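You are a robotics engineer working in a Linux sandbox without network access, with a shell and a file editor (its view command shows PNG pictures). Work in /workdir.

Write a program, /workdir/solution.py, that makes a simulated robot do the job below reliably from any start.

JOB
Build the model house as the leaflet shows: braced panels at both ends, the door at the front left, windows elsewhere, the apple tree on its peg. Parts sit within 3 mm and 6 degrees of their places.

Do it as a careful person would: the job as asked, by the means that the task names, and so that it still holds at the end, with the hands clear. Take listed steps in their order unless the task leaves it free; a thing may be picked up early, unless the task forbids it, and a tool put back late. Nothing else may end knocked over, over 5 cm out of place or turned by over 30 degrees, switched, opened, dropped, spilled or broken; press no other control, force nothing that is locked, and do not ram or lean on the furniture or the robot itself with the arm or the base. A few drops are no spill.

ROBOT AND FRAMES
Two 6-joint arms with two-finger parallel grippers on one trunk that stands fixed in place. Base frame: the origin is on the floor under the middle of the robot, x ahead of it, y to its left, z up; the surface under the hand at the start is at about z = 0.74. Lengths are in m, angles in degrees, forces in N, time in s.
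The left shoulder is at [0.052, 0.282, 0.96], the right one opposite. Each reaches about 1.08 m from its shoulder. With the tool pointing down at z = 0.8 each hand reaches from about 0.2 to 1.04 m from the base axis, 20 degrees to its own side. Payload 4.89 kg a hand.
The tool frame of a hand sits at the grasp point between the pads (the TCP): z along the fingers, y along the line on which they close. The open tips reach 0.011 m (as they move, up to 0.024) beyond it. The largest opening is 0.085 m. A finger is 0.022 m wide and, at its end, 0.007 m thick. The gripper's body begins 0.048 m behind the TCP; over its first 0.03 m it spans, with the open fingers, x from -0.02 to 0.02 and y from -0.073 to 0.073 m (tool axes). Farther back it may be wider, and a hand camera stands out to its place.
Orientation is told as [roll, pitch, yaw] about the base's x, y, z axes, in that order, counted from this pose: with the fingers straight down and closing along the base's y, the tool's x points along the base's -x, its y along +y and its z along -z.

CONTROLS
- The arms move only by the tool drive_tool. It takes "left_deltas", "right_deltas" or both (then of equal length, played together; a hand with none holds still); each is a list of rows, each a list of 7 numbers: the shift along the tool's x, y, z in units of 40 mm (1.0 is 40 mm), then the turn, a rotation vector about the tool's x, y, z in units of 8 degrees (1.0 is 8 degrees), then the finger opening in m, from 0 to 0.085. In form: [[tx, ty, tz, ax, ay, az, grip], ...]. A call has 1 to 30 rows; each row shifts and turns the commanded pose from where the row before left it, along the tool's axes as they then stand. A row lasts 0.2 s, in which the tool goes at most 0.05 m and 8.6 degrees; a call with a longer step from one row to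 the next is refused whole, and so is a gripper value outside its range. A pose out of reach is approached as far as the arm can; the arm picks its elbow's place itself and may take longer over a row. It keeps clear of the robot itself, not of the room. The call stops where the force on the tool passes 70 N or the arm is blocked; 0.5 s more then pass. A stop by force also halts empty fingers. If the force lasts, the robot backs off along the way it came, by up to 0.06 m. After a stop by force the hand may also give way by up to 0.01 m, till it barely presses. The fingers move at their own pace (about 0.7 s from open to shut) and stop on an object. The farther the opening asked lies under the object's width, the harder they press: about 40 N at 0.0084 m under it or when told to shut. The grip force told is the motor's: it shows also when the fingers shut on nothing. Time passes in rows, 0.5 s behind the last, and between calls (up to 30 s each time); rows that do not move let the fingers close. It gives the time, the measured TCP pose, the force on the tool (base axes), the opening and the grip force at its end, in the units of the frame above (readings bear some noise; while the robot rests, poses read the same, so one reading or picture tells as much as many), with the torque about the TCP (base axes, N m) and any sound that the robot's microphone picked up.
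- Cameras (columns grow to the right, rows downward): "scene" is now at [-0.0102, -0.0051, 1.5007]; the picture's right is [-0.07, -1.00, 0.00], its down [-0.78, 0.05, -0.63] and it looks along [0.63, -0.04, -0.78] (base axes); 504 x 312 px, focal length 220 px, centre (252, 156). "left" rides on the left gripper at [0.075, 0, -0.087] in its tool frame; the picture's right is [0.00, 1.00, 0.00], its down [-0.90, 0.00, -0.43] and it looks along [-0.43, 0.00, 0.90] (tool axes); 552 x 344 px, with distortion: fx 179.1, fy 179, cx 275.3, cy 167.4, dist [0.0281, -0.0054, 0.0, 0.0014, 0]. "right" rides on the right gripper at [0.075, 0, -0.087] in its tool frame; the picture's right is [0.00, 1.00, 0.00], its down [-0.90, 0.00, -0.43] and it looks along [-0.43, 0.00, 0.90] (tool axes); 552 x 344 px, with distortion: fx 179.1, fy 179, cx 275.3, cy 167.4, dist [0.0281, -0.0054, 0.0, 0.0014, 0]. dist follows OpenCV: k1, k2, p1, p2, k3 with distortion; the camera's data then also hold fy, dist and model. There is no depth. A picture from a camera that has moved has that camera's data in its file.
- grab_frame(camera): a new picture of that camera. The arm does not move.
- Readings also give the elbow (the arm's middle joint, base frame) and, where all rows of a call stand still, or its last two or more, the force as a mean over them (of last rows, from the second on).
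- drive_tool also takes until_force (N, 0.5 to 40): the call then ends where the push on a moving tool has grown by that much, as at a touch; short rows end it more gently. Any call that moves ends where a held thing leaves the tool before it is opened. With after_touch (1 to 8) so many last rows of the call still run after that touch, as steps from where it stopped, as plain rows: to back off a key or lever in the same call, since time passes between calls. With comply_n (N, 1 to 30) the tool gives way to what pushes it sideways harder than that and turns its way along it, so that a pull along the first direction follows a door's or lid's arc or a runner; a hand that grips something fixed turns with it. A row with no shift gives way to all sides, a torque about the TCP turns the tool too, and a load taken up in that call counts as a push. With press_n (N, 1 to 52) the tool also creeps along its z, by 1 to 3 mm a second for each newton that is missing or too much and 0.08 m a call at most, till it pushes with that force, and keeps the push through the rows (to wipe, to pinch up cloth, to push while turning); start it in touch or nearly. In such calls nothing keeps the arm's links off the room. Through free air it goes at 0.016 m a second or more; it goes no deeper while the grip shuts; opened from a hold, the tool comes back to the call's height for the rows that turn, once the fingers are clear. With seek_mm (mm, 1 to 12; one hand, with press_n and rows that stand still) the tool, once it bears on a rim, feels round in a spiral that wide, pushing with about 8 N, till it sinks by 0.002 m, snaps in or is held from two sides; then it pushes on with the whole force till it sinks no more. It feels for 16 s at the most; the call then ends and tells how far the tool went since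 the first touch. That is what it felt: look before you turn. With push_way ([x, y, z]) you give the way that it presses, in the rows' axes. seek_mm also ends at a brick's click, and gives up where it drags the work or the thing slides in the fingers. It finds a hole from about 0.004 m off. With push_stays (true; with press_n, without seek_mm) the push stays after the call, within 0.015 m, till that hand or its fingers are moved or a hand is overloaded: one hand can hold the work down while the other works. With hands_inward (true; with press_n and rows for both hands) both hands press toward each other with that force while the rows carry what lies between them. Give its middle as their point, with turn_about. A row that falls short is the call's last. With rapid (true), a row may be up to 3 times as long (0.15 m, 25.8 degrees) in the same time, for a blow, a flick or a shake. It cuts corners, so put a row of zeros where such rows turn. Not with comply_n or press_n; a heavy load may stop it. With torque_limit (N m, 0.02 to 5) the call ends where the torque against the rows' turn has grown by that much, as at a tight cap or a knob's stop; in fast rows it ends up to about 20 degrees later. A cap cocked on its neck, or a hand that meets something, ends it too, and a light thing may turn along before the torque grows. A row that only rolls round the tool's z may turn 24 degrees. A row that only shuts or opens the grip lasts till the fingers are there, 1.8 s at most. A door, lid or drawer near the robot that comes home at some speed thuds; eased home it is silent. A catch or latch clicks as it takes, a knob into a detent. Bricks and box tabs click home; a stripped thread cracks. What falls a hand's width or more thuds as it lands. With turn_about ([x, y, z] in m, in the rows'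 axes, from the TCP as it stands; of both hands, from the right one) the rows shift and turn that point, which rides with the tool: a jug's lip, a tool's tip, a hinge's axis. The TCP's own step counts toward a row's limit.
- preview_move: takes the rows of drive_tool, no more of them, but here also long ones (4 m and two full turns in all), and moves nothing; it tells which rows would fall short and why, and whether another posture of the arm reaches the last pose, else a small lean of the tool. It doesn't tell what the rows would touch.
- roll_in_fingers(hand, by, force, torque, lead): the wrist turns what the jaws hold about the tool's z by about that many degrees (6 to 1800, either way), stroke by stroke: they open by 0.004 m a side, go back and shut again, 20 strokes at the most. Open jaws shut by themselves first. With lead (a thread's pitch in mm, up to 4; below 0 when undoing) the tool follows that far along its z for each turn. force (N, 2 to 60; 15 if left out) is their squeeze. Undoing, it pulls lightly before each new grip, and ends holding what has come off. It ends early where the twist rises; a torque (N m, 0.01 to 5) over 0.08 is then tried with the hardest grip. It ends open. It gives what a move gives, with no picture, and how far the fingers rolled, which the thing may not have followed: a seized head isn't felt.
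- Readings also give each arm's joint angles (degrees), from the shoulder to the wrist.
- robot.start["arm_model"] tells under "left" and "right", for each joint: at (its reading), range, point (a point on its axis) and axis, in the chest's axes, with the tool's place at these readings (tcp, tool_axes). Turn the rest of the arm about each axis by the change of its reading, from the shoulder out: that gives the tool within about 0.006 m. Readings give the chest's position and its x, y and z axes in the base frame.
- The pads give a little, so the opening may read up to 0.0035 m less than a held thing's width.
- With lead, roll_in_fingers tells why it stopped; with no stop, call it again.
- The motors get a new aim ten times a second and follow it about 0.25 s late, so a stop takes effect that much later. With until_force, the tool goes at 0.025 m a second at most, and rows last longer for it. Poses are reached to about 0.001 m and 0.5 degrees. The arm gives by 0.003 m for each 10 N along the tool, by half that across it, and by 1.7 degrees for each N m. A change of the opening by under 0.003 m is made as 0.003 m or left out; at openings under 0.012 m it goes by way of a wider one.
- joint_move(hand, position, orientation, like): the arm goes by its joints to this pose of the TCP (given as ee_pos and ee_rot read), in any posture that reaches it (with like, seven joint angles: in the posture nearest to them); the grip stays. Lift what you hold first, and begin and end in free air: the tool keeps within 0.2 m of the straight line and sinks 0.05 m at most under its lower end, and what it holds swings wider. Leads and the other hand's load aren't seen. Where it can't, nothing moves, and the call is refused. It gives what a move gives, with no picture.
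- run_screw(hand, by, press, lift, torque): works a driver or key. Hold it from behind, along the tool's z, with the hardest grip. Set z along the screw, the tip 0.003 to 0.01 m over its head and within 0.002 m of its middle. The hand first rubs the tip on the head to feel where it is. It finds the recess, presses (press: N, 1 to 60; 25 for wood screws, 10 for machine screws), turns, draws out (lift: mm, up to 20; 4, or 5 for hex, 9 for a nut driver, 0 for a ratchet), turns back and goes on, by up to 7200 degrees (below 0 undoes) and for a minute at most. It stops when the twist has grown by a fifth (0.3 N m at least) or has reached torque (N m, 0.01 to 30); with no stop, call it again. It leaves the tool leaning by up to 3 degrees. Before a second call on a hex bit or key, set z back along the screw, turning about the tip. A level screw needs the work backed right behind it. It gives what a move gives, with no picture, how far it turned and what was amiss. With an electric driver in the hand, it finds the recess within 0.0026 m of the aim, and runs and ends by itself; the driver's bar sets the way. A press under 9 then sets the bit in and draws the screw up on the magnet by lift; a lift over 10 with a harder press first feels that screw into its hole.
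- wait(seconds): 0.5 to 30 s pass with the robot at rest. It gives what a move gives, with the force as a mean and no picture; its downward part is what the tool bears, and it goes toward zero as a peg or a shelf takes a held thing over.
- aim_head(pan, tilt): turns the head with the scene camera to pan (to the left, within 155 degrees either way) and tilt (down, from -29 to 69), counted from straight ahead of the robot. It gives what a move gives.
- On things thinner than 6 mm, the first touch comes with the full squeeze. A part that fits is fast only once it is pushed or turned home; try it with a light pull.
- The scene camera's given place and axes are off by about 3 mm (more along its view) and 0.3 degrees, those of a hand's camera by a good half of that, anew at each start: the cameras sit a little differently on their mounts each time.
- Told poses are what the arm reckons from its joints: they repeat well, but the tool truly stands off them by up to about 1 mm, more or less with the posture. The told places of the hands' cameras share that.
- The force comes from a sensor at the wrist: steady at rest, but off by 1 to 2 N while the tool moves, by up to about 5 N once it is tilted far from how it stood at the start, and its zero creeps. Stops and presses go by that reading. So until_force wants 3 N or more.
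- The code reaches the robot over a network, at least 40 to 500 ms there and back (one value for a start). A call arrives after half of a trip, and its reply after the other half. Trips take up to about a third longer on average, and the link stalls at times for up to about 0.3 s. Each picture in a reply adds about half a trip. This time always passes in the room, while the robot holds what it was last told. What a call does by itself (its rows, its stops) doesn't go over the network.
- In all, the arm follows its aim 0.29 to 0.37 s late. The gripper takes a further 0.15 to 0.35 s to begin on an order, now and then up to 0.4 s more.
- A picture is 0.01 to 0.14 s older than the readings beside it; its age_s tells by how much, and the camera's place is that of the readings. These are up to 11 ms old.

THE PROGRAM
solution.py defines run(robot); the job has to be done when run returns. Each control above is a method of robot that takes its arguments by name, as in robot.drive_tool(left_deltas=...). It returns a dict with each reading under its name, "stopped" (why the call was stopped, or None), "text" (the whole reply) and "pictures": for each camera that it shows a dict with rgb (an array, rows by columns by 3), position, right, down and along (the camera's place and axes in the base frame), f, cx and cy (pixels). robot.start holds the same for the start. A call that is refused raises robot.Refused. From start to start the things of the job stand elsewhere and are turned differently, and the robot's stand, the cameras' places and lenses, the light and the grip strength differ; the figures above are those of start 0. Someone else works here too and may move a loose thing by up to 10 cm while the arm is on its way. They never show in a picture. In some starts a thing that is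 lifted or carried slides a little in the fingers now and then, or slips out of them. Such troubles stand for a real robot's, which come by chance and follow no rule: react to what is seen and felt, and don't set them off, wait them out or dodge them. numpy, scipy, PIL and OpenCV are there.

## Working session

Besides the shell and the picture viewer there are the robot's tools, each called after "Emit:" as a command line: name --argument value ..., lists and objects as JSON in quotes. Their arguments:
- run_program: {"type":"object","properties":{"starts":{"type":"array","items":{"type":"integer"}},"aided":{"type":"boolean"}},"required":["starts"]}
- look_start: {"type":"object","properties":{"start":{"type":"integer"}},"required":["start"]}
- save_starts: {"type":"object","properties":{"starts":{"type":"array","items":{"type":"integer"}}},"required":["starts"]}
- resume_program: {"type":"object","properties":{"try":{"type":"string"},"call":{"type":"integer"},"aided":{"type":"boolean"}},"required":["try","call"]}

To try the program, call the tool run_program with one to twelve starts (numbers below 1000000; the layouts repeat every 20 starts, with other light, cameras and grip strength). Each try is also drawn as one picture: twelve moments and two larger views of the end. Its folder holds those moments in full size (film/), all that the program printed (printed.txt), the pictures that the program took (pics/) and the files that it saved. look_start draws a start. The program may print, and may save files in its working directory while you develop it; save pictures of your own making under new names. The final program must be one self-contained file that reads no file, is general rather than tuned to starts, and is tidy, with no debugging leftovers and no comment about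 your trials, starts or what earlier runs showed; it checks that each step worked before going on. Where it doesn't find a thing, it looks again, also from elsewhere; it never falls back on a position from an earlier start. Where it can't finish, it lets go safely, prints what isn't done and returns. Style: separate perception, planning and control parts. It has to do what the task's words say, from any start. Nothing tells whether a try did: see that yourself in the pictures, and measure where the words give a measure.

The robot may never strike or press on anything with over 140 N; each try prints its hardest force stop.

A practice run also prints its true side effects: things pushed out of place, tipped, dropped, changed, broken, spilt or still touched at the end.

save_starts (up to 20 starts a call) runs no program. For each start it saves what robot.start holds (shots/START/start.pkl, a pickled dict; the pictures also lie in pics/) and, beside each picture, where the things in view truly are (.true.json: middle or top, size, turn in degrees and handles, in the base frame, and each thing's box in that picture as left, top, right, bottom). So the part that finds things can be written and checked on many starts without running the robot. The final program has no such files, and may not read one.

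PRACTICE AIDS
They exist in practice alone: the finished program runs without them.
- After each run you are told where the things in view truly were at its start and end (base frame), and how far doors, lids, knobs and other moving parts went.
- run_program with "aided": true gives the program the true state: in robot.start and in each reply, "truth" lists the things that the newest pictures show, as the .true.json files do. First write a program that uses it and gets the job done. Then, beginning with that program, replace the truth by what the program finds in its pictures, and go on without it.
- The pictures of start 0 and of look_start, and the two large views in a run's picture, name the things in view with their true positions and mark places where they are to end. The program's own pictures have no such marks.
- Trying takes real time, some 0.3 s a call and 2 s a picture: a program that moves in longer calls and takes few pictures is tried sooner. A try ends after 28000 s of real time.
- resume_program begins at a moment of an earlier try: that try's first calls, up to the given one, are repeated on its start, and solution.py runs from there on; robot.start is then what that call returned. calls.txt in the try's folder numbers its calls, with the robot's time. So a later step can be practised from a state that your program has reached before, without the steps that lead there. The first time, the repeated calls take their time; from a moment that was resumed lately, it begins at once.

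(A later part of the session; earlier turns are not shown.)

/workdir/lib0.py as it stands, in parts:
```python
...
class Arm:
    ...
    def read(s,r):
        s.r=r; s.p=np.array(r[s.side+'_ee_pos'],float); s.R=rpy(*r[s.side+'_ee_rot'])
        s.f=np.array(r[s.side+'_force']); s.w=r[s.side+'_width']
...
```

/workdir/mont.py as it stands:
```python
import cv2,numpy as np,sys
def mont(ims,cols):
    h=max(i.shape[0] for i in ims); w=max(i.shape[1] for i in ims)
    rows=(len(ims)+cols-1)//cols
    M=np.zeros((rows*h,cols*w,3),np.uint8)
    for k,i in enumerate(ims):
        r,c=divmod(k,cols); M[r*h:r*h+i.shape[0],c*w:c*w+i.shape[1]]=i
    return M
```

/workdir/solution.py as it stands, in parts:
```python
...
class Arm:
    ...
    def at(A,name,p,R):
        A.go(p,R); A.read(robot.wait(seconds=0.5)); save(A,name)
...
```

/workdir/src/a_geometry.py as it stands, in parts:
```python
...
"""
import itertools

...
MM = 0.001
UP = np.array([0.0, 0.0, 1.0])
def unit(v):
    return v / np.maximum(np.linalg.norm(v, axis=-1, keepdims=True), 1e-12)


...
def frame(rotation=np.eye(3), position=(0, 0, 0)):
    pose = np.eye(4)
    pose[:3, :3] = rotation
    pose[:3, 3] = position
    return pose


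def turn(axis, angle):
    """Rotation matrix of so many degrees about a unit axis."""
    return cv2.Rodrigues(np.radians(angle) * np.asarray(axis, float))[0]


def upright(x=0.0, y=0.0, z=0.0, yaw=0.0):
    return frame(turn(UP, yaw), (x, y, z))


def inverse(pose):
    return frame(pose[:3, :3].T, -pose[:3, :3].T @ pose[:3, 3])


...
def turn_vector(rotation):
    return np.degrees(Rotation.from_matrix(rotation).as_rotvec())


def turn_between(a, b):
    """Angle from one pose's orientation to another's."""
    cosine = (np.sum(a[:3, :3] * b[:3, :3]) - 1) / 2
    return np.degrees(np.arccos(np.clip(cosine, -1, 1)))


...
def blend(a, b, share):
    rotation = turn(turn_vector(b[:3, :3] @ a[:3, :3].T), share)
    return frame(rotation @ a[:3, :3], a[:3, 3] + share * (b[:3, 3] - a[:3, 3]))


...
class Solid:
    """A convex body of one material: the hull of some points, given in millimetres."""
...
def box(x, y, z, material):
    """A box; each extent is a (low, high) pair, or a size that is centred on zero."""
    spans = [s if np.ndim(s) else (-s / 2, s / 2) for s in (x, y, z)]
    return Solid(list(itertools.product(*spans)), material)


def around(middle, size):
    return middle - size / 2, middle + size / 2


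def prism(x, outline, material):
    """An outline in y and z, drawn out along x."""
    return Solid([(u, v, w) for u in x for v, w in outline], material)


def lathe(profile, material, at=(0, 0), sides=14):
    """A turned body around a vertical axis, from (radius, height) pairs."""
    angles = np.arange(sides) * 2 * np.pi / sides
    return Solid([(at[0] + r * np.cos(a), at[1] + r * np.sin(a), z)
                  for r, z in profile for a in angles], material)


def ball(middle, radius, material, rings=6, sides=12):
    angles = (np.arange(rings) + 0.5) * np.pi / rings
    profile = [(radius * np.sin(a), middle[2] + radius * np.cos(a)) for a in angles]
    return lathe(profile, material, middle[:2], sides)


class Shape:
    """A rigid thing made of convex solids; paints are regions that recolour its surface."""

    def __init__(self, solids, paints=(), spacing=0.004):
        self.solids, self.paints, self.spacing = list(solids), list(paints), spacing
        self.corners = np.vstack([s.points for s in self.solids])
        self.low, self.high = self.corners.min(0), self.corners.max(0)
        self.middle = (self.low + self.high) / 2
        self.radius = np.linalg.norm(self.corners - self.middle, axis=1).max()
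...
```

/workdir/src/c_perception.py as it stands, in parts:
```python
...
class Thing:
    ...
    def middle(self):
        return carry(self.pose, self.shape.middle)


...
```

View /workdir/v/fit_tree.png

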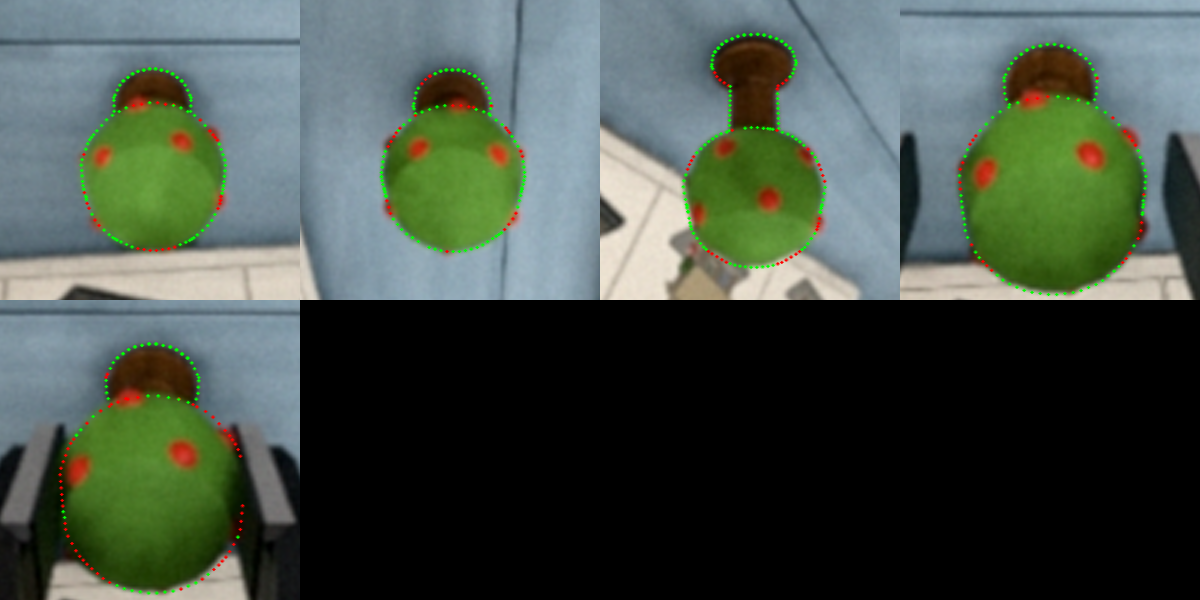

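```bash
cd /workdir; python - <<'E'
s=open('src/a_geometry.py').read()
old=s[s.index('def ball('):s.index('class Shape:')]
new='''def ball(middle, radius, material, height=None, rings=6, sides=12):
    """A sphere, or a flattened one if half its height is given."""
    angles = (np.arange(rings) + 0.5) * np.pi / rings
    profile = [(radius * np.sin(a), middle[2] + (height or radius) * np.cos(a)) for a in angles]
    return lathe(profile, material, middle[:2], sides)


def slotted(size, z, columns, rows, slot, material):
    """The boxes that make up a plate with a grid of rectangular holes."""
    def between(length, middles, width):
        cuts = [-length / 2] + [end for m in middles for end in around(m, width)] + [length / 2]
        return list(zip(cuts[::2], cuts[1::2]))

    boxes = [box(size[0], y, z, material) for y in between(size[1], rows, slot[1])]
    return boxes + [box(x, around(y, slot[1]), z, material)
                    for y in rows for x in between(size[0], columns, slot[0])]


'''
s=s.replace(old,new)
open('src/a_geometry.py','w').write(s)
E
cat > src/b_kit.py <<'E'


# =============================================================================
# The kit and the robot's hand
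# =============================================================================

TABLE_Z = 0.74
(TABLE, TIMBER, PLASTER, WOOD, THATCH, GREEN, STONE, SLATE, BRICK, BLUE, PURPLE,
 BLACK, PAPER, UNKNOWN) = range(14)

COLUMNS, ROWS = (-76, 0, 76), (-38, 38)
RACK_COLUMNS, RACK_ROWS, RACK_FLOOR = (-45, 45), (-50, 0, 50), 6
TREE_PEG = (128, -52.2)


def base_shape():
    peg = lathe([(3.2, 15), (3.2, 26.5), (1.8, 29)], WOOD, TREE_PEG)
    plinth = slotted((191.7, 115.8), (15, 28.2), COLUMNS, ROWS, (23, 23), STONE)
    return Shape([box((-114.8, 150), 160, (0, 15), SLATE), peg] + plinth)


def rack_shape():
    top = slotted((179.5, 131.6), (RACK_FLOOR, 14.5), RACK_COLUMNS, RACK_ROWS, (65, 15), WOOD)
    return Shape([box(179.5, 131.6, (0, RACK_FLOOR), WOOD)] + top)


def leaflet_shape():
    return Shape([prism((-210, 210), [(-95, 0), (95, 0), (0, 280)], PAPER)], spacing=0.015)


def post_shape():
    sides = (-10.9, -3.25), (3.25, 10.9)
    ribs = [box(x, y, (12, 78), TIMBER) for x in sides for y in sides]
    pin = lathe([(3.6, 78), (3.6, 82), (2, 85)], WOOD)
    return Shape([box(21.8, 21.8, (0, 12), TIMBER), box(12, 12, (12, 78), TIMBER), pin] + ribs)


def panel_shape(pattern):
    tongues = [box(x, 4.5, (0, 64), WOOD) for x in ((-30.2, -26), (26, 30.2))]
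    beams = [box(51.6, 14, z, TIMBER) for z in ((0.2, 4), (60, 63.8))]
    return Shape([box(52, 10.5, (0, 64), PLASTER)] + tongues, beams + pattern)


def braced_shape():
    corners = [(-24.5, 3), (-19.5, 3), (24.5, 61), (19.5, 61)]
    return panel_shape([Solid([(s * x, y, z) for x, z in corners for y in (-7, 7)], TIMBER) for s in (-1, 1)])


def window_shape():
    studs = [box(around(x, 4), 14, (4, 20), TIMBER) for x in (-12, 12)]
    return panel_shape(studs + [box(51.6, 14, (20, 24), TIMBER), box(48, 14, (24, 52), GREEN),
                                box(22, 14, (24, 52), SLATE)])


def door_shape():
    return panel_shape([box(39, 14, (0.2, 54.5), TIMBER), box(30, 14, (0.2, 50), BLUE)])


def loft_shape():
    rims = []
    for side in (-75.7, 75.7):
        rims += [box(around(side + x, 4.6), 109.5, (6.5, 11.4), TIMBER) for x in (-10, 10)]
        rims += [box(around(side, 15.4), around(y, 5), (6.5, 11.4), TIMBER) for y in (-52.25, 52.25)]
    return Shape([box(179.4, 109.5, (0, 6.5), TIMBER), box(59, 15.8, (6.5, 23.6), WOOD)] + rims)


def gable_shape():
    studs = [box(16, around(y, 3.6), (0.2, 56 - abs(y)), TIMBER) for y in (-32, -16, 0, 16, 32)]
    outline = [(-48.9, 0), (48.9, 0), (48.9, 10.7), (0, 59.6), (-48.9, 10.7)]
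    return Shape([prism((-6.25, 6.25), outline, PLASTER)], studs + [box(16, 92, (9, 12.6), TIMBER)])


def roof_shape():
    slopes = [prism((-102.2, 102.2), [(s * 73.8, 0), (s * 67, 0), (0, 67), (0, 73.8)], THATCH) for s in (-1, 1)]
    pegs = [box(around(x, 6.6), 6.6, (83.3, 92.7), WOOD) for x in (-77.8, 77.8)]
    pegs += [lathe([(2.8, 83.3), (2.8, 90.3)], WOOD, (x, 0)) for x in (-32.2, 32.2)]
    return Shape(slopes + [box(204.4, 17.8, (64, 83.3), THATCH)] + pegs)


def ridge_shape():
    flowers = [ball((x, 0, 20.4), 4.4, PURPLE) for x in (-46.6, -17.9, -6, 6, 17.9, 46.6)]
    return Shape([box(109, 16.2, (0, 11.8), GREEN)] + flowers, spacing=0.003)


def chimney_shape():
    pot = lathe([(5, 33.3), (5, 40.3)], BRICK)
    return Shape([box(21.9, 21.9, (0, 30), BRICK), box(24.4, 24.4, (30, 33.3), STONE), pot], spacing=0.003)


def tree_shape():
    stem = [lathe([(14, 0), (14, 3)], TIMBER, sides=18), lathe([(7.9, 3), (7.9, 34)], TIMBER)]
    return Shape(stem + [ball((0, 0, 48.5), 21, GREEN, 17.5, 9, 18), ball((0, 0, 56), 18.5, GREEN, 16, 9, 18)])


class Kind:
    """A sort of thing. It looks the same in so many turns about its upright axis (folds).

    Each jaw is a way to pinch it: the closing direction, the width, and points to aim at.
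    """

    def __init__(self, name, shape, folds, jaws=()):
        self.name, self.shape, self.folds = name, shape, folds
        self.jaws = [(unit(np.array(way, float)), width * MM, np.array(aims, float) * MM)
                     for way, width, aims in jaws]


X, Y, Z = np.eye(3)
POST_AIMS = [(0, 0, z) for z in (62, 48, 34, 20)]
PANEL_JAWS = [(Y, 12, [(0, 0, 48), (0, 0, 16), (-14, 0, 32), (14, 0, 32)]),
              (X, 60.6, [(0, 0, z) for z in (48, 32, 16)]),
              (Z, 64, [(x, 0, 32) for x in (-12, 0, 12)])]

BASE = Kind("base", base_shape(), 1)
RACK = Kind("rack", rack_shape(), 2)
LEAFLET = Kind("leaflet", leaflet_shape(), 2)
POST = Kind("post", post_shape(), 4, [(X, 22, POST_AIMS), (Y, 22, POST_AIMS)])
BRACED = Kind("braced panel", braced_shape(), 2, PANEL_JAWS)
WINDOW = Kind("window panel", window_shape(), 2, PANEL_JAWS)
DOOR = Kind("door panel", door_shape(), 2, PANEL_JAWS)
LOFT = Kind("loft floor", loft_shape(), 2, [
    (Y, 16, [(0, 0, 19)]), (X, 59, [(0, 0, 19)]),
    (Z, 6.5, [(x, y, 3.2) for x in (-45, 0, 45) for y in (-42, 42)])])
GABLE = Kind("gable", gable_shape(), 2, [
    (X, 14, [(0, 0, 42), (0, -18, 24), (0, 18, 24), (0, 0, 14)]), (Z, 59.6, [(0, 0, 29.8)]),
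    (Y + Z, 76.7, [(0, -21.8, 27.1)]), (Z - Y, 76.7, [(0, 21.8, 27.1)])])
ROOF = Kind("roof", roof_shape(), 2, [(Y, 18, [(x, 0, 79) for x in (0, -15, 15)])] + [
    (s * Y + Z, 5, [(0, s * 58, 12.4), (-88, s * 45, 25.4), (88, s * 45, 25.4)]) for s in (-1, 1)])
RIDGE = Kind("ridge strip", ridge_shape(), 2, [
    (Y, 16, [(x, 0, 7) for x in (0, -32, 32, -44, 44)]), (Z, 24.8, [(x, 0, 12.4) for x in (0, -12, 12)])])
CHIMNEY = Kind("chimney", chimney_shape(), 4, [(X, 24.4, [(0, 0, 26)]), (Y, 24.4, [(0, 0, 26)]),
                                               (Z, 40.3, [(0, 0, 20.1)])])
TREE = Kind("apple tree", tree_shape(), 12, [(turn(Z, a) @ X, 41.2, [(0, 0, 49)]) for a in range(0, 180, 30)])


def finger_tip(opening):
    """How far the pads reach beyond the tool's point, in millimetres."""
    return min(24.0, 11.0 + np.sqrt(57.15 ** 2 - (opening / MM / 2 - 5.2) ** 2) - 43.3)


@functools.cache
def hand_shape(opening):
    """The gripper up to the wrist, in the tool's frame."""
    half, tip = opening / MM / 2, finger_tip(opening)
    knuckle = 62 + 11 * opening / 0.085
    solids = [box(40, 75, (-80, -48), BLACK), lathe([(40, -78), (40, -200)], BLACK)]
    for s in (-1, 1):
        pad = [(half, tip), (half + 7, tip), (half + 8, tip - 38), (half, tip - 38)]
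        link = [(half + 7, tip - 18), (half + 29, tip - 46), (half + 7, tip - 48)]
        inner = [(half + 2, tip - 38), (half + 16, tip - 46), (22, -85), (8, -78)]
        outer = [(half + 29, tip - 40), (half + 18, tip - 46), (knuckle, -78), (30, -100)]
        solids += [prism((-w, w), [(s * y, z) for y, z in outline], BLACK)
                   for w, outline in ((11, pad), (9, link), (20, inner), (12, outer))]
    return Shape(solids, spacing=0.006)


CAMERA_HOUSING = Shape([box((35, 97), 36, (-122, -74), BLACK)], spacing=0.006)
E
sed -i 's/^import itertools/import functools\nimport itertools/' src/a_geometry.py
cat > src/d_kinematics.py <<'E'


# =============================================================================
# Planning
# =============================================================================

TOOL_DOWN = np.diag([-1.0, 1.0, -1.0])


def tool_pose(position, angles):
    """The tool's pose from its position and its roll, pitch and yaw."""
    return frame(Rotation.from_euler("xyz", angles, degrees=True).as_matrix() @ TOOL_DOWN, position)


def lean_of(tool):
    """Angle between the fingers and straight down, for one pose or many."""
    return np.degrees(np.arccos(np.clip(-tool[..., 2, 2], -1, 1)))


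class Linkage:
    """An arm's geometry, for finding its elbow-up posture at a pose of the tool."""

    def __init__(self, model, chest):
        points, side = np.array(model["point"]) + chest, np.array(model["axis"][1])
        fingers = np.array(model["tool_axes"][2])
        tcp = np.array(model["tcp"]) + chest
        flat = points - np.outer((points - points[0]) @ side, side)
        self.foot = points[0]
        self.offsets = (points[[1, 4, 5]] - points[0]) @ side
        self.upper, self.fore = np.linalg.norm(flat[3] - flat[1]), np.linalg.norm(flat[4] - flat[3])
        self.hand = (tcp - points[5]) @ fingers
        self.neck = np.linalg.norm(tcp - self.hand * fingers - points[5])

    def posture(self, tool):
        """The last joint's angle and the places of the joints; None if the pose is out of reach."""
        wrist = tool[:3, 3] - self.hand * tool[:3, 2]
        x, y, _ = wrist - self.foot
        if np.hypot(x, y) < 0.2:
            return None
        heading = np.arctan2(y, x) - np.arcsin(self.offsets[2] / np.hypot(x, y))
        ahead = np.array([np.cos(heading), np.sin(heading), 0])
        side = np.cross(UP, ahead)
        neck = np.cross(tool[:3, 2], side)
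        if np.linalg.norm(neck) < 0.35:
            return None
        knuckle = wrist - self.neck * unit(neck)
        out, rise = (knuckle - self.foot) @ ahead, (knuckle - self.foot) @ UP
        span = np.hypot(out, rise)
        if not 0.2 < span < self.upper + self.fore - 0.005:
            return None
        slope = np.arctan2(rise, out) + np.arccos(
            (self.upper ** 2 + span ** 2 - self.fore ** 2) / (2 * self.upper * span))
        elbow = self.foot + self.upper * (np.cos(slope) * ahead + np.sin(slope) * UP)
        upper_side, fore_side, wrist_side = self.offsets[:, None] * side
        joints = [self.foot + upper_side, elbow + upper_side, elbow + fore_side,
                  knuckle - wrist_side + fore_side, knuckle, wrist, wrist + 0.1 * tool[:3, 2]]
        return np.degrees(np.arctan2(-side @ tool[:3, 0], side @ tool[:3, 1])), np.array(joints)
E
python - <<'E'
from dev import *
for i in (0,3,7):
    s=pickle.load(open(f'shots/{i}/start.pkl','rb'))
    for side in('left','right'):
        L=Linkage(s['arm_model'][side],np.array(s['chest position'])); T=tool_pose(s[side+'_ee_pos'],s[side+'_ee_rot'])
        r,j=L.posture(T); print(side,round(r,1),s[side+'_joint angles'][-1],j[2]*1000,s[side+'_elbow'],L.offsets*1000,L.upper,L.fore,L.hand,L.neck)
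        print(L.posture(T@upright(yaw=10))[0]-r)
E
```

```text
left 3.4 3.4 [ 207.21  404.51 1358.5 ] [0.207, 0.4041, 1.358] [-138.04   -6.97 -133.99] 0.4250164313263362 0.3920713581146132 0.24203056 0.10000016941968445
-9.999999999999998
right -8.5 8.5 [  55.73 -413.38 1385.  ] [0.0559, -0.4139, 1.3851] [137.94   7.   134.02] 0.4250114495636458 0.3919520486613895 0.24203680000000002 0.09999682628909336
-10.0
left 26.3 26.4 [ 177.74  353.97 1363.17] [0.1779, 0.354, 1.363] [-138.01   -6.96 -133.92] 0.4249745579934013 0.3919586749383397 0.2419731 0.10001765137507594
-10.0
right 20.8 -20.9 [ -57.04 -368.07 1365.35] [-0.0568, -0.368, 1.365] [138.02   7.02 133.97] 0.4249791301778461 0.3919905736064949 0.24202805 0.09998018946361036
-9.999999999999998
left 18.6 18.6 [ 133.46  387.84 1377.35] [0.133, 0.388, 1.377] [-138.     -7.04 -133.94] 0.425041130373026 0.39196137098528333 0.24206332 0.09996495660199103
-10.000000000000002
right 4.5 -4.5 [  27.99 -410.43 1383.62] [0.028, -0.41, 1.3839] [138.02   7.06 134.04] 0.4249725934039735 0.3920120909509713 0.24212990999999998 0.0999322368398321
-10.0
```

```bash
cd /workdir; cat > /tmp/surv.py <<'E'

import json
def savepic(p,name):
    cv2.imwrite(name+'.png',np.asarray(p['rgb'],np.uint8)[:,:,::-1])
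    json.dump({k:(np.asarray(v).tolist() if not isinstance(v,str) else v) for k,v in p.items() if k!='rgb'},open(name+'.json','w'))
def run(robot):
    state={'r':robot.start}
    def pose(side): r=state['r']; return tool_pose(r[side+'_ee_pos'],r[side+'_ee_rot'])
    def go(side,goal):
        a=pose(side); n=int(max(1,np.ceil(np.linalg.norm(goal[:3,3]-a[:3,3])/.045),np.ceil(turn_between(a,goal)/8)))
        ps=[blend(a,goal,i/n) for i in range(n+1)]; rows=[]
        for p,q in zip(ps,ps[1:]):
            d=inverse(p)@q; rows.append([*map(float,d[:3,3]/.04),*map(float,turn_vector(d[:3,:3])/8),.085])
        state['r']=robot.drive_tool(**{side+'_deltas':rows})
        e=np.linalg.norm(pose(side)[:3,3]-goal[:3,3])
        if e>.004 or state['r']['stopped']: print(side,goal[:3,3],e,state['r']['stopped'])
    park=lambda s:tool_pose((.33,.58*s,1.1),(0,0,0))
    go('right',park(-1)); go('left',park(1))
    for side,s in(('left',1),('right',-1)):
        for k,(x,y,p) in enumerate([(.42,.46,15),(.76,.46,5),(.70,.10,5),(.42,.10,15)]):
            go(side,tool_pose((x,y*s,1.08),(0,p,0)))
            pic=robot.grab_frame(camera=side)['pictures'][side]
            pic=dict(pic); pic['tool']=pose(side); pic['other']=pose('left' if s<0 else 'right'); savepic(pic,f'{side}{k}')
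        go(side,park(s))
E
cat src/a_geometry.py src/b_kit.py src/d_kinematics.py /tmp/surv.py > solution.py
```

```text
(no output)
```

Emit:
run_program --starts '[1,2,3,4,5,6,7,8]'

```text
start 1: the program ran to its end; ended at 34 s after 20 calls; force stops 0; side effects: none; picture: runs/008_start1/film.png
truly, at the start (base frame, m): slate base middle [0.615, -0.152, 0.755], turned -90.0 degrees; grooved post middle [0.915, -0.453, 0.783], turned 1.0 degrees; grooved post middle [0.752, -0.147, 0.783], turned -24.0 degrees; grooved post middle [0.561, -0.543, 0.783], turned 160.0 degrees; grooved post middle [0.621, -0.634, 0.783], turned -31.0 degrees; grooved post middle [0.801, -0.59, 0.783], turned -138.0 degrees; grooved post middle [0.836, -0.465, 0.783], turned 32.0 degrees; braced panel middle [0.715, -0.45, 0.779], turned -90.0 degrees; braced panel middle [0.765, -0.36, 0.779], turned -90.0 degrees; window panel middle [0.765, -0.45, 0.779], turned -90.0 degrees; window panel middle [0.665, -0.45, 0.779], turned -90.0 degrees; window panel middle [0.715, -0.36, 0.779], turned -90.0 degrees; door panel middle [0.665, -0.36, 0.779], turned -90.0 degrees; loft floor middle [0.499, 0.096, 0.752], turned -159.0 degrees; gable middle [0.56, -0.45, 0.771], turned -106.0 degrees; gable middle [0.706, -0.573, 0.771], turned -87.0 degrees
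truly, at the end (base frame, m): slate base middle [0.615, -0.152, 0.755], turned -90.0 degrees; grooved post middle [0.915, -0.453, 0.783], turned 1.0 degrees; grooved post middle [0.752, -0.147, 0.783], turned -24.0 degrees; grooved post middle [0.561, -0.543, 0.783], turned 160.0 degrees; grooved post middle [0.621, -0.634, 0.783], turned -31.0 degrees; grooved post middle [0.801, -0.59, 0.783], turned -138.0 degrees; grooved post middle [0.836, -0.465, 0.783], turned 32.0 degrees; braced panel middle [0.715, -0.45, 0.779], turned -90.0 degrees; braced panel middle [0.765, -0.36, 0.779], turned -90.0 degrees; window panel middle [0.765, -0.45, 0.779], turned -90.0 degrees; window panel middle [0.665, -0.45, 0.779], turned -90.0 degrees; window panel middle [0.715, -0.36, 0.779], turned -90.0 degrees; door panel middle [0.665, -0.36, 0.779], turned -90.0 degrees; loft floor middle [0.499, 0.096, 0.752], turned -159.0 degrees; gable middle [0.56, -0.45, 0.771], turned -106.0 degrees; gable middle [0.706, -0.573, 0.771], turned -87.0 degrees

start 2: the program ran to its end; ended at 30 s after 20 calls; force stops 0; side effects: none; picture: runs/008_start2/film.png
truly, at the start (base frame, m): slate base middle [0.407, 0.046, 0.755], turned 168.0 degrees; grooved post middle [0.484, -0.269, 0.783], turned -17.0 degrees; grooved post middle [0.508, -0.227, 0.783], turned -7.0 degrees; grooved post middle [0.64, -0.023, 0.783], turned 53.0 degrees; grooved post middle [0.437, -0.157, 0.783], turned -171.0 degrees; grooved post middle [0.748, -0.385, 0.783], turned 42.0 degrees; grooved post middle [0.656, -0.484, 0.783], turned -65.0 degrees; braced panel middle [0.679, -0.298, 0.779], turned -92.0 degrees; braced panel middle [0.731, -0.209, 0.779], turned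 -92.0 degrees; window panel middle [0.729, -0.299, 0.779], turned -92.0 degrees; window panel middle [0.629, -0.296, 0.779], turned -92.0 degrees; window panel middle [0.682, -0.208, 0.779], turned -92.0 degrees; door panel middle [0.632, -0.206, 0.779], turned -92.0 degrees; loft floor middle [0.425, 0.323, 0.752], turned -138.0 degrees; gable middle [0.499, -0.32, 0.771], turned -73.0 degrees; gable middle [0.554, -0.428, 0.771], turned -54.0 degrees
truly, at the end (base frame, m): slate base middle [0.407, 0.046, 0.755], turned 168.0 degrees; grooved post middle [0.484, -0.269, 0.783], turned -17.0 degrees; grooved post middle [0.508, -0.227, 0.783], turned -7.0 degrees; grooved post middle [0.64, -0.023, 0.783], turned 53.0 degrees; grooved post middle [0.437, -0.157, 0.783], turned -171.0 degrees; grooved post middle [0.748, -0.385, 0.783], turned 42.0 degrees; grooved post middle [0.656, -0.484, 0.783], turned -65.0 degrees; braced panel middle [0.679, -0.298, 0.779], turned -92.0 degrees; braced panel middle [0.731, -0.209, 0.779], turned -92.0 degrees; window panel middle [0.729, -0.299, 0.779], turned -92.0 degrees; window panel middle [0.629, -0.296, 0.779], turned -92.0 degrees; window panel middle [0.682, -0.208, 0.779], turned -92.0 degrees; door panel middle [0.632, -0.206, 0.779], turned -92.0 degrees; loft floor middle [0.425, 0.323, 0.752], turned -138.0 degrees; gable middle [0.499, -0.32, 0.771], turned -73.0 degrees; gable middle [0.554, -0.428, 0.771], turned -54.0 degrees

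start 3: the program ran to its end; ended at 35 s after 20 calls; force stops 0; side effects: none; picture: runs/008_start3/film.png
truly, at the start (base frame, m): slate base middle [0.47, -0.115, 0.755], turned 173.0 degrees; grooved post middle [0.694, -0.589, 0.783], turned 152.0 degrees; grooved post middle [0.842, -0.61, 0.783], turned 53.0 degrees; grooved post middle [0.654, -0.639, 0.783], turned -122.0 degrees; grooved post middle [0.477, -0.373, 0.783], turned 72.0 degrees; grooved post middle [0.658, -0.536, 0.783], turned -30.0 degrees; grooved post middle [0.393, -0.562, 0.783], turned -119.0 degrees; braced panel middle [0.704, -0.422, 0.779], turned -95.0 degrees; braced panel middle [0.762, -0.337, 0.779], turned -95.0 degrees; window panel middle [0.754, -0.426, 0.779], turned -95.0 degrees; window panel middle [0.654, -0.417, 0.779], turned -95.0 degrees; window panel middle [0.712, -0.332, 0.779], turned -95.0 degrees; door panel middle [0.662, -0.328, 0.779], turned -95.0 degrees; loft floor middle [0.46, 0.208, 0.752], turned 93.0 degrees; gable middle [0.513, -0.537, 0.771], turned -104.0 degrees; gable middle [0.821, -0.523, 0.771], turned -113.0 degrees
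truly, at the end (base frame, m): slate base middle [0.47, -0.115, 0.755], turned 173.0 degrees; grooved post middle [0.694, -0.589, 0.783], turned 152.0 degrees; grooved post middle [0.842, -0.61, 0.783], turned 53.0 degrees; grooved post middle [0.654, -0.639, 0.783], turned -122.0 degrees; grooved post middle [0.477, -0.373, 0.783], turned 72.0 degrees; grooved post middle [0.658, -0.536, 0.783], turned -30.0 degrees; grooved post middle [0.393, -0.562, 0.783], turned -119.0 degrees; braced panel middle [0.704, -0.422, 0.779], turned -95.0 degrees; braced panel middle [0.762, -0.337, 0.779], turned -95.0 degrees; window panel middle [0.754, -0.426, 0.779], turned -95.0 degrees; window panel middle [0.654, -0.417, 0.779], turned -95.0 degrees; window panel middle [0.712, -0.332, 0.779], turned -95.0 degrees; door panel middle [0.662, -0.328, 0.779], turned -95.0 degrees; loft floor middle [0.46, 0.208, 0.752], turned 93.0 degrees; gable middle [0.513, -0.537, 0.771], turned -104.0 degrees; gable middle [0.821, -0.523, 0.771], turned -113.0 degrees

start 4: the program ran to its end; ended at 38 s after 20 calls; force stops 0; side effects: none; picture: runs/008_start4/film.png
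truly, at the start (base frame, m): slate base middle [0.589, -0.008, 0.755], turned -84.0 degrees; grooved post middle [0.436, -0.417, 0.783], turned 19.0 degrees; grooved post middle [0.459, -0.361, 0.783], turned 162.0 degrees; grooved post middle [0.643, -0.417, 0.783], turned -123.0 degrees; grooved post middle [0.785, -0.284, 0.783], turned 147.0 degrees; grooved post middle [0.441, -0.115, 0.783], turned -139.0 degrees; grooved post middle [0.451, -0.468, 0.783], turned 22.0 degrees; braced panel middle [0.669, -0.314, 0.779], turned -90.0 degrees; braced panel middle [0.719, -0.224, 0.779], turned -90.0 degrees; window panel middle [0.719, -0.314, 0.779], turned -90.0 degrees; window panel middle [0.619, -0.313, 0.779], turned -90.0 degrees; window panel middle [0.669, -0.224, 0.779], turned -90.0 degrees; door panel middle [0.619, -0.223, 0.779], turned -90.0 degrees; loft floor middle [0.525, 0.258, 0.752], turned -14.0 degrees; gable middle [0.487, -0.285, 0.771], turned -64.0 degrees; gable middle [0.644, -0.491, 0.771], turned -75.0 degrees
truly, at the end (base frame, m): slate base middle [0.589, -0.008, 0.755], turned -84.0 degrees; grooved post middle [0.436, -0.417, 0.783], turned 19.0 degrees; grooved post middle [0.459, -0.361, 0.783], turned 162.0 degrees; grooved post middle [0.643, -0.417, 0.783], turned -123.0 degrees; grooved post middle [0.785, -0.284, 0.783], turned 147.0 degrees; grooved post middle [0.441, -0.115, 0.783], turned -139.0 degrees; grooved post middle [0.451, -0.468, 0.783], turned 22.0 degrees; braced panel middle [0.669, -0.314, 0.779], turned -90.0 degrees; braced panel middle [0.719, -0.224, 0.779], turned -90.0 degrees; window panel middle [0.719, -0.314, 0.779], turned -90.0 degrees; window panel middle [0.619, -0.313, 0.779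], turned -90.0 degrees; window panel middle [0.669, -0.224, 0.779], turned -90.0 degrees; door panel middle [0.619, -0.223, 0.779], turned -90.0 degrees; loft floor middle [0.525, 0.258, 0.752], turned -14.0 degrees; gable middle [0.487, -0.285, 0.771], turned -64.0 degrees; gable middle [0.644, -0.491, 0.771], turned -75.0 degrees

start 5: the program ran to its end; ended at 28 s after 20 calls; force stops 0; side effects: none; picture: runs/008_start5/film.png
truly, at the start (base frame, m): slate base middle [0.498, 0.018, 0.755], turned 177.0 degrees; grooved post middle [0.622, -0.18, 0.783], turned -78.0 degrees; grooved post middle [0.727, -0.418, 0.783], turned -175.0 degrees; grooved post middle [0.619, -0.099, 0.783], turned -95.0 degrees; grooved post middle [0.543, -0.226, 0.783], turned -91.0 degrees; grooved post middle [0.905, -0.227, 0.783], turned 179.0 degrees; grooved post middle [0.622, -0.275, 0.783], turned -53.0 degrees; braced panel middle [0.793, -0.287, 0.779], turned -83.0 degrees; braced panel middle [0.832, -0.191, 0.779], turned -83.0 degrees; window panel middle [0.843, -0.281, 0.779], turned -83.0 degrees; window panel middle [0.743, -0.293, 0.779], turned -83.0 degrees; window panel middle [0.782, -0.198, 0.779], turned -83.0 degrees; door panel middle [0.732, -0.204, 0.779], turned -83.0 degrees; loft floor middle [0.573, 0.327, 0.752], turned 103.0 degrees; gable middle [0.571, -0.353, 0.771], turned -68.0 degrees; gable middle [0.832, -0.39, 0.771], turned -55.0 degrees
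truly, at the end (base frame, m): slate base middle [0.498, 0.018, 0.755], turned 177.0 degrees; grooved post middle [0.622, -0.18, 0.783], turned -78.0 degrees; grooved post middle [0.727, -0.418, 0.783], turned -175.0 degrees; grooved post middle [0.619, -0.099, 0.783], turned -95.0 degrees; grooved post middle [0.543, -0.226, 0.783], turned -91.0 degrees; grooved post middle [0.905, -0.227, 0.783], turned 179.0 degrees; grooved post middle [0.622, -0.275, 0.783], turned -53.0 degrees; braced panel middle [0.793, -0.287, 0.779], turned -83.0 degrees; braced panel middle [0.832, -0.191, 0.779], turned -83.0 degrees; window panel middle [0.843, -0.281, 0.779], turned -83.0 degrees; window panel middle [0.743, -0.293, 0.779], turned -83.0 degrees; window panel middle [0.782, -0.198, 0.779], turned -83.0 degrees; door panel middle [0.732, -0.204, 0.779], turned -83.0 degrees; loft floor middle [0.573, 0.327, 0.752], turned 103.0 degrees; gable middle [0.571, -0.353, 0.771], turned -68.0 degrees; gable middle [0.832, -0.39, 0.771], turned -55.0 degrees

start 6: the program ran to its end; ended at 29 s after 20 calls; force stops 0; side effects: none; picture: runs/008_start6/film.png
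truly, at the start (base frame, m): slate base middle [0.615, -0.102, 0.755], turned -90.0 degrees; grooved post middle [0.737, -0.148, 0.783], turned 118.0 degrees; grooved post middle [0.555, -0.302, 0.783], turned -34.0 degrees; grooved post middle [0.374, -0.339, 0.783], turned -145.0 degrees; grooved post middle [0.469, -0.139, 0.783], turned 22.0 degrees; grooved post middle [0.636, -0.328, 0.783], turned -150.0 degrees; grooved post middle [0.522, -0.404, 0.783], turned 53.0 degrees; braced panel middle [0.738, -0.421, 0.779], turned -89.0 degrees; braced panel middle [0.786, -0.33, 0.779], turned -89.0 degrees; window panel middle [0.788, -0.42, 0.779], turned -89.0 degrees; window panel middle [0.688, -0.422, 0.779], turned -89.0 degrees; window panel middle [0.736, -0.331, 0.779], turned -89.0 degrees; door panel middle [0.686, -0.332, 0.779], turned -89.0 degrees; loft floor middle [0.403, 0.106, 0.752], turned -131.0 degrees; gable middle [0.505, -0.471, 0.771], turned -114.0 degrees; gable middle [0.654, -0.586, 0.771], turned -71.0 degrees
truly, at the end (base frame, m): slate base middle [0.615, -0.102, 0.755], turned -90.0 degrees; grooved post middle [0.737, -0.148, 0.783], turned 118.0 degrees; grooved post middle [0.555, -0.302, 0.783], turned -34.0 degrees; grooved post middle [0.374, -0.339, 0.783], turned -145.0 degrees; grooved post middle [0.469, -0.139, 0.783], turned 22.0 degrees; grooved post middle [0.636, -0.328, 0.783], turned -150.0 degrees; grooved post middle [0.522, -0.404, 0.783], turned 53.0 degrees; braced panel middle [0.738, -0.421, 0.779], turned -89.0 degrees; braced panel middle [0.786, -0.33, 0.779], turned -89.0 degrees; window panel middle [0.788, -0.42, 0.779], turned -89.0 degrees; window panel middle [0.688, -0.422, 0.779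], turned -89.0 degrees; window panel middle [0.736, -0.331, 0.779], turned -89.0 degrees; door panel middle [0.686, -0.332, 0.779], turned -89.0 degrees; loft floor middle [0.403, 0.106, 0.752], turned -131.0 degrees; gable middle [0.505, -0.471, 0.771], turned -114.0 degrees; gable middle [0.654, -0.586, 0.771], turned -71.0 degrees

start 7: the program ran to its end; ended at 31 s after 20 calls; force stops 0; side effects: none; picture: runs/008_start7/film.png
truly, at the start (base frame, m): slate base middle [0.374, -0.017, 0.755], turned 6.0 degrees; grooved post middle [0.545, -0.209, 0.783], turned -10.0 degrees; grooved post middle [0.605, -0.059, 0.783], turned -45.0 degrees; grooved post middle [0.903, -0.397, 0.783], turned 29.0 degrees; grooved post middle [0.805, -0.339, 0.783], turned 152.0 degrees; grooved post middle [0.419, -0.17, 0.783], turned 50.0 degrees; grooved post middle [0.264, -0.252, 0.783], turned -16.0 degrees; braced panel middle [0.679, -0.326, 0.779], turned -91.0 degrees; braced panel middle [0.731, -0.237, 0.779], turned -91.0 degrees; window panel middle [0.729, -0.327, 0.779], turned -91.0 degrees; window panel middle [0.629, -0.325, 0.779], turned -91.0 degrees; window panel middle [0.681, -0.236, 0.779], turned -91.0 degrees; door panel middle [0.631, -0.235, 0.779], turned -91.0 degrees; loft floor middle [0.325, 0.22, 0.752], turned 140.0 degrees; gable middle [0.535, -0.367, 0.771], turned -113.0 degrees; gable middle [0.638, -0.481, 0.771], turned -72.0 degrees
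truly, at the end (base frame, m): slate base middle [0.374, -0.017, 0.755], turned 6.0 degrees; grooved post middle [0.545, -0.209, 0.783], turned -10.0 degrees; grooved post middle [0.605, -0.059, 0.783], turned -45.0 degrees; grooved post middle [0.903, -0.397, 0.783], turned 29.0 degrees; grooved post middle [0.805, -0.339, 0.783], turned 152.0 degrees; grooved post middle [0.419, -0.17, 0.783], turned 50.0 degrees; grooved post middle [0.264, -0.252, 0.783], turned -16.0 degrees; braced panel middle [0.679, -0.326, 0.779], turned -91.0 degrees; braced panel middle [0.731, -0.237, 0.779], turned -91.0 degrees; window panel middle [0.729, -0.327, 0.779], turned -91.0 degrees; window panel middle [0.629, -0.325, 0.779], turned -91.0 degrees; window panel middle [0.681, -0.236, 0.779], turned -91.0 degrees; door panel middle [0.631, -0.235, 0.779], turned -91.0 degrees; loft floor middle [0.325, 0.22, 0.752], turned 140.0 degrees; gable middle [0.535, -0.367, 0.771], turned -113.0 degrees; gable middle [0.638, -0.481, 0.771], turned -72.0 degrees

start 8: the program ran to its end; ended at 32 s after 20 calls; force stops 0; side effects: none; picture: runs/008_start8/film.png
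truly, at the start (base frame, m): slate base middle [0.615, -0.152, 0.755], turned -90.0 degrees; grooved post middle [0.764, -0.037, 0.783], turned 140.0 degrees; grooved post middle [0.824, -0.492, 0.783], turned -55.0 degrees; grooved post middle [0.473, -0.28, 0.783], turned 129.0 degrees; grooved post middle [0.398, -0.362, 0.783], turned 130.0 degrees; grooved post middle [0.634, -0.591, 0.783], turned 15.0 degrees; grooved post middle [0.599, -0.45, 0.783], turned -148.0 degrees; braced panel middle [0.715, -0.45, 0.779], turned -90.0 degrees; braced panel middle [0.765, -0.36, 0.779], turned -90.0 degrees; window panel middle [0.765, -0.45, 0.779], turned -90.0 degrees; window panel middle [0.665, -0.45, 0.779], turned -90.0 degrees; window panel middle [0.715, -0.36, 0.779], turned -90.0 degrees; door panel middle [0.665, -0.36, 0.779], turned -90.0 degrees; loft floor middle [0.487, 0.156, 0.752], turned -180.0 degrees; gable middle [0.474, -0.533, 0.771], turned -92.0 degrees; gable middle [0.615, -0.543, 0.771], turned -90.0 degrees
truly, at the end (base frame, m): slate base middle [0.615, -0.152, 0.755], turned -90.0 degrees; grooved post middle [0.764, -0.037, 0.783], turned 140.0 degrees; grooved post middle [0.824, -0.492, 0.783], turned -55.0 degrees; grooved post middle [0.473, -0.28, 0.783], turned 129.0 degrees; grooved post middle [0.398, -0.362, 0.783], turned 130.0 degrees; grooved post middle [0.634, -0.591, 0.783], turned 15.0 degrees; grooved post middle [0.599, -0.45, 0.783], turned -148.0 degrees; braced panel middle [0.715, -0.45, 0.779], turned -90.0 degrees; braced panel middle [0.765, -0.36, 0.779], turned -90.0 degrees; window panel middle [0.765, -0.45, 0.779], turned -90.0 degrees; window panel middle [0.665, -0.45, 0.779], turned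 -90.0 degrees; window panel middle [0.715, -0.36, 0.779], turned -90.0 degrees; door panel middle [0.665, -0.36, 0.779], turned -90.0 degrees; loft floor middle [0.487, 0.156, 0.752], turned -180.0 degrees; gable middle [0.474, -0.533, 0.771], turned -92.0 degrees; gable middle [0.615, -0.543, 0.771], turned -90.0 degrees
```

```bash
cd /workdir; python -c "
import cv2
from mont import mont
ims=[cv2.imread(f'runs/008_start5/{s}{k}.png') for k in range(4) for s in('left','right')]
cv2.imwrite('v/a.png',mont(ims,2))
"; ls runs/008_start5
```

```text
calls.txt
film
film.png
left0.json
left0.png
left1.json
left1.png
left2.json
left2.png
left3.json
left3.png
pics
printed.txt
right0.json
right0.png
right1.json
right1.png
right2.json
right2.png
right3.json
right3.png
solution.py
```

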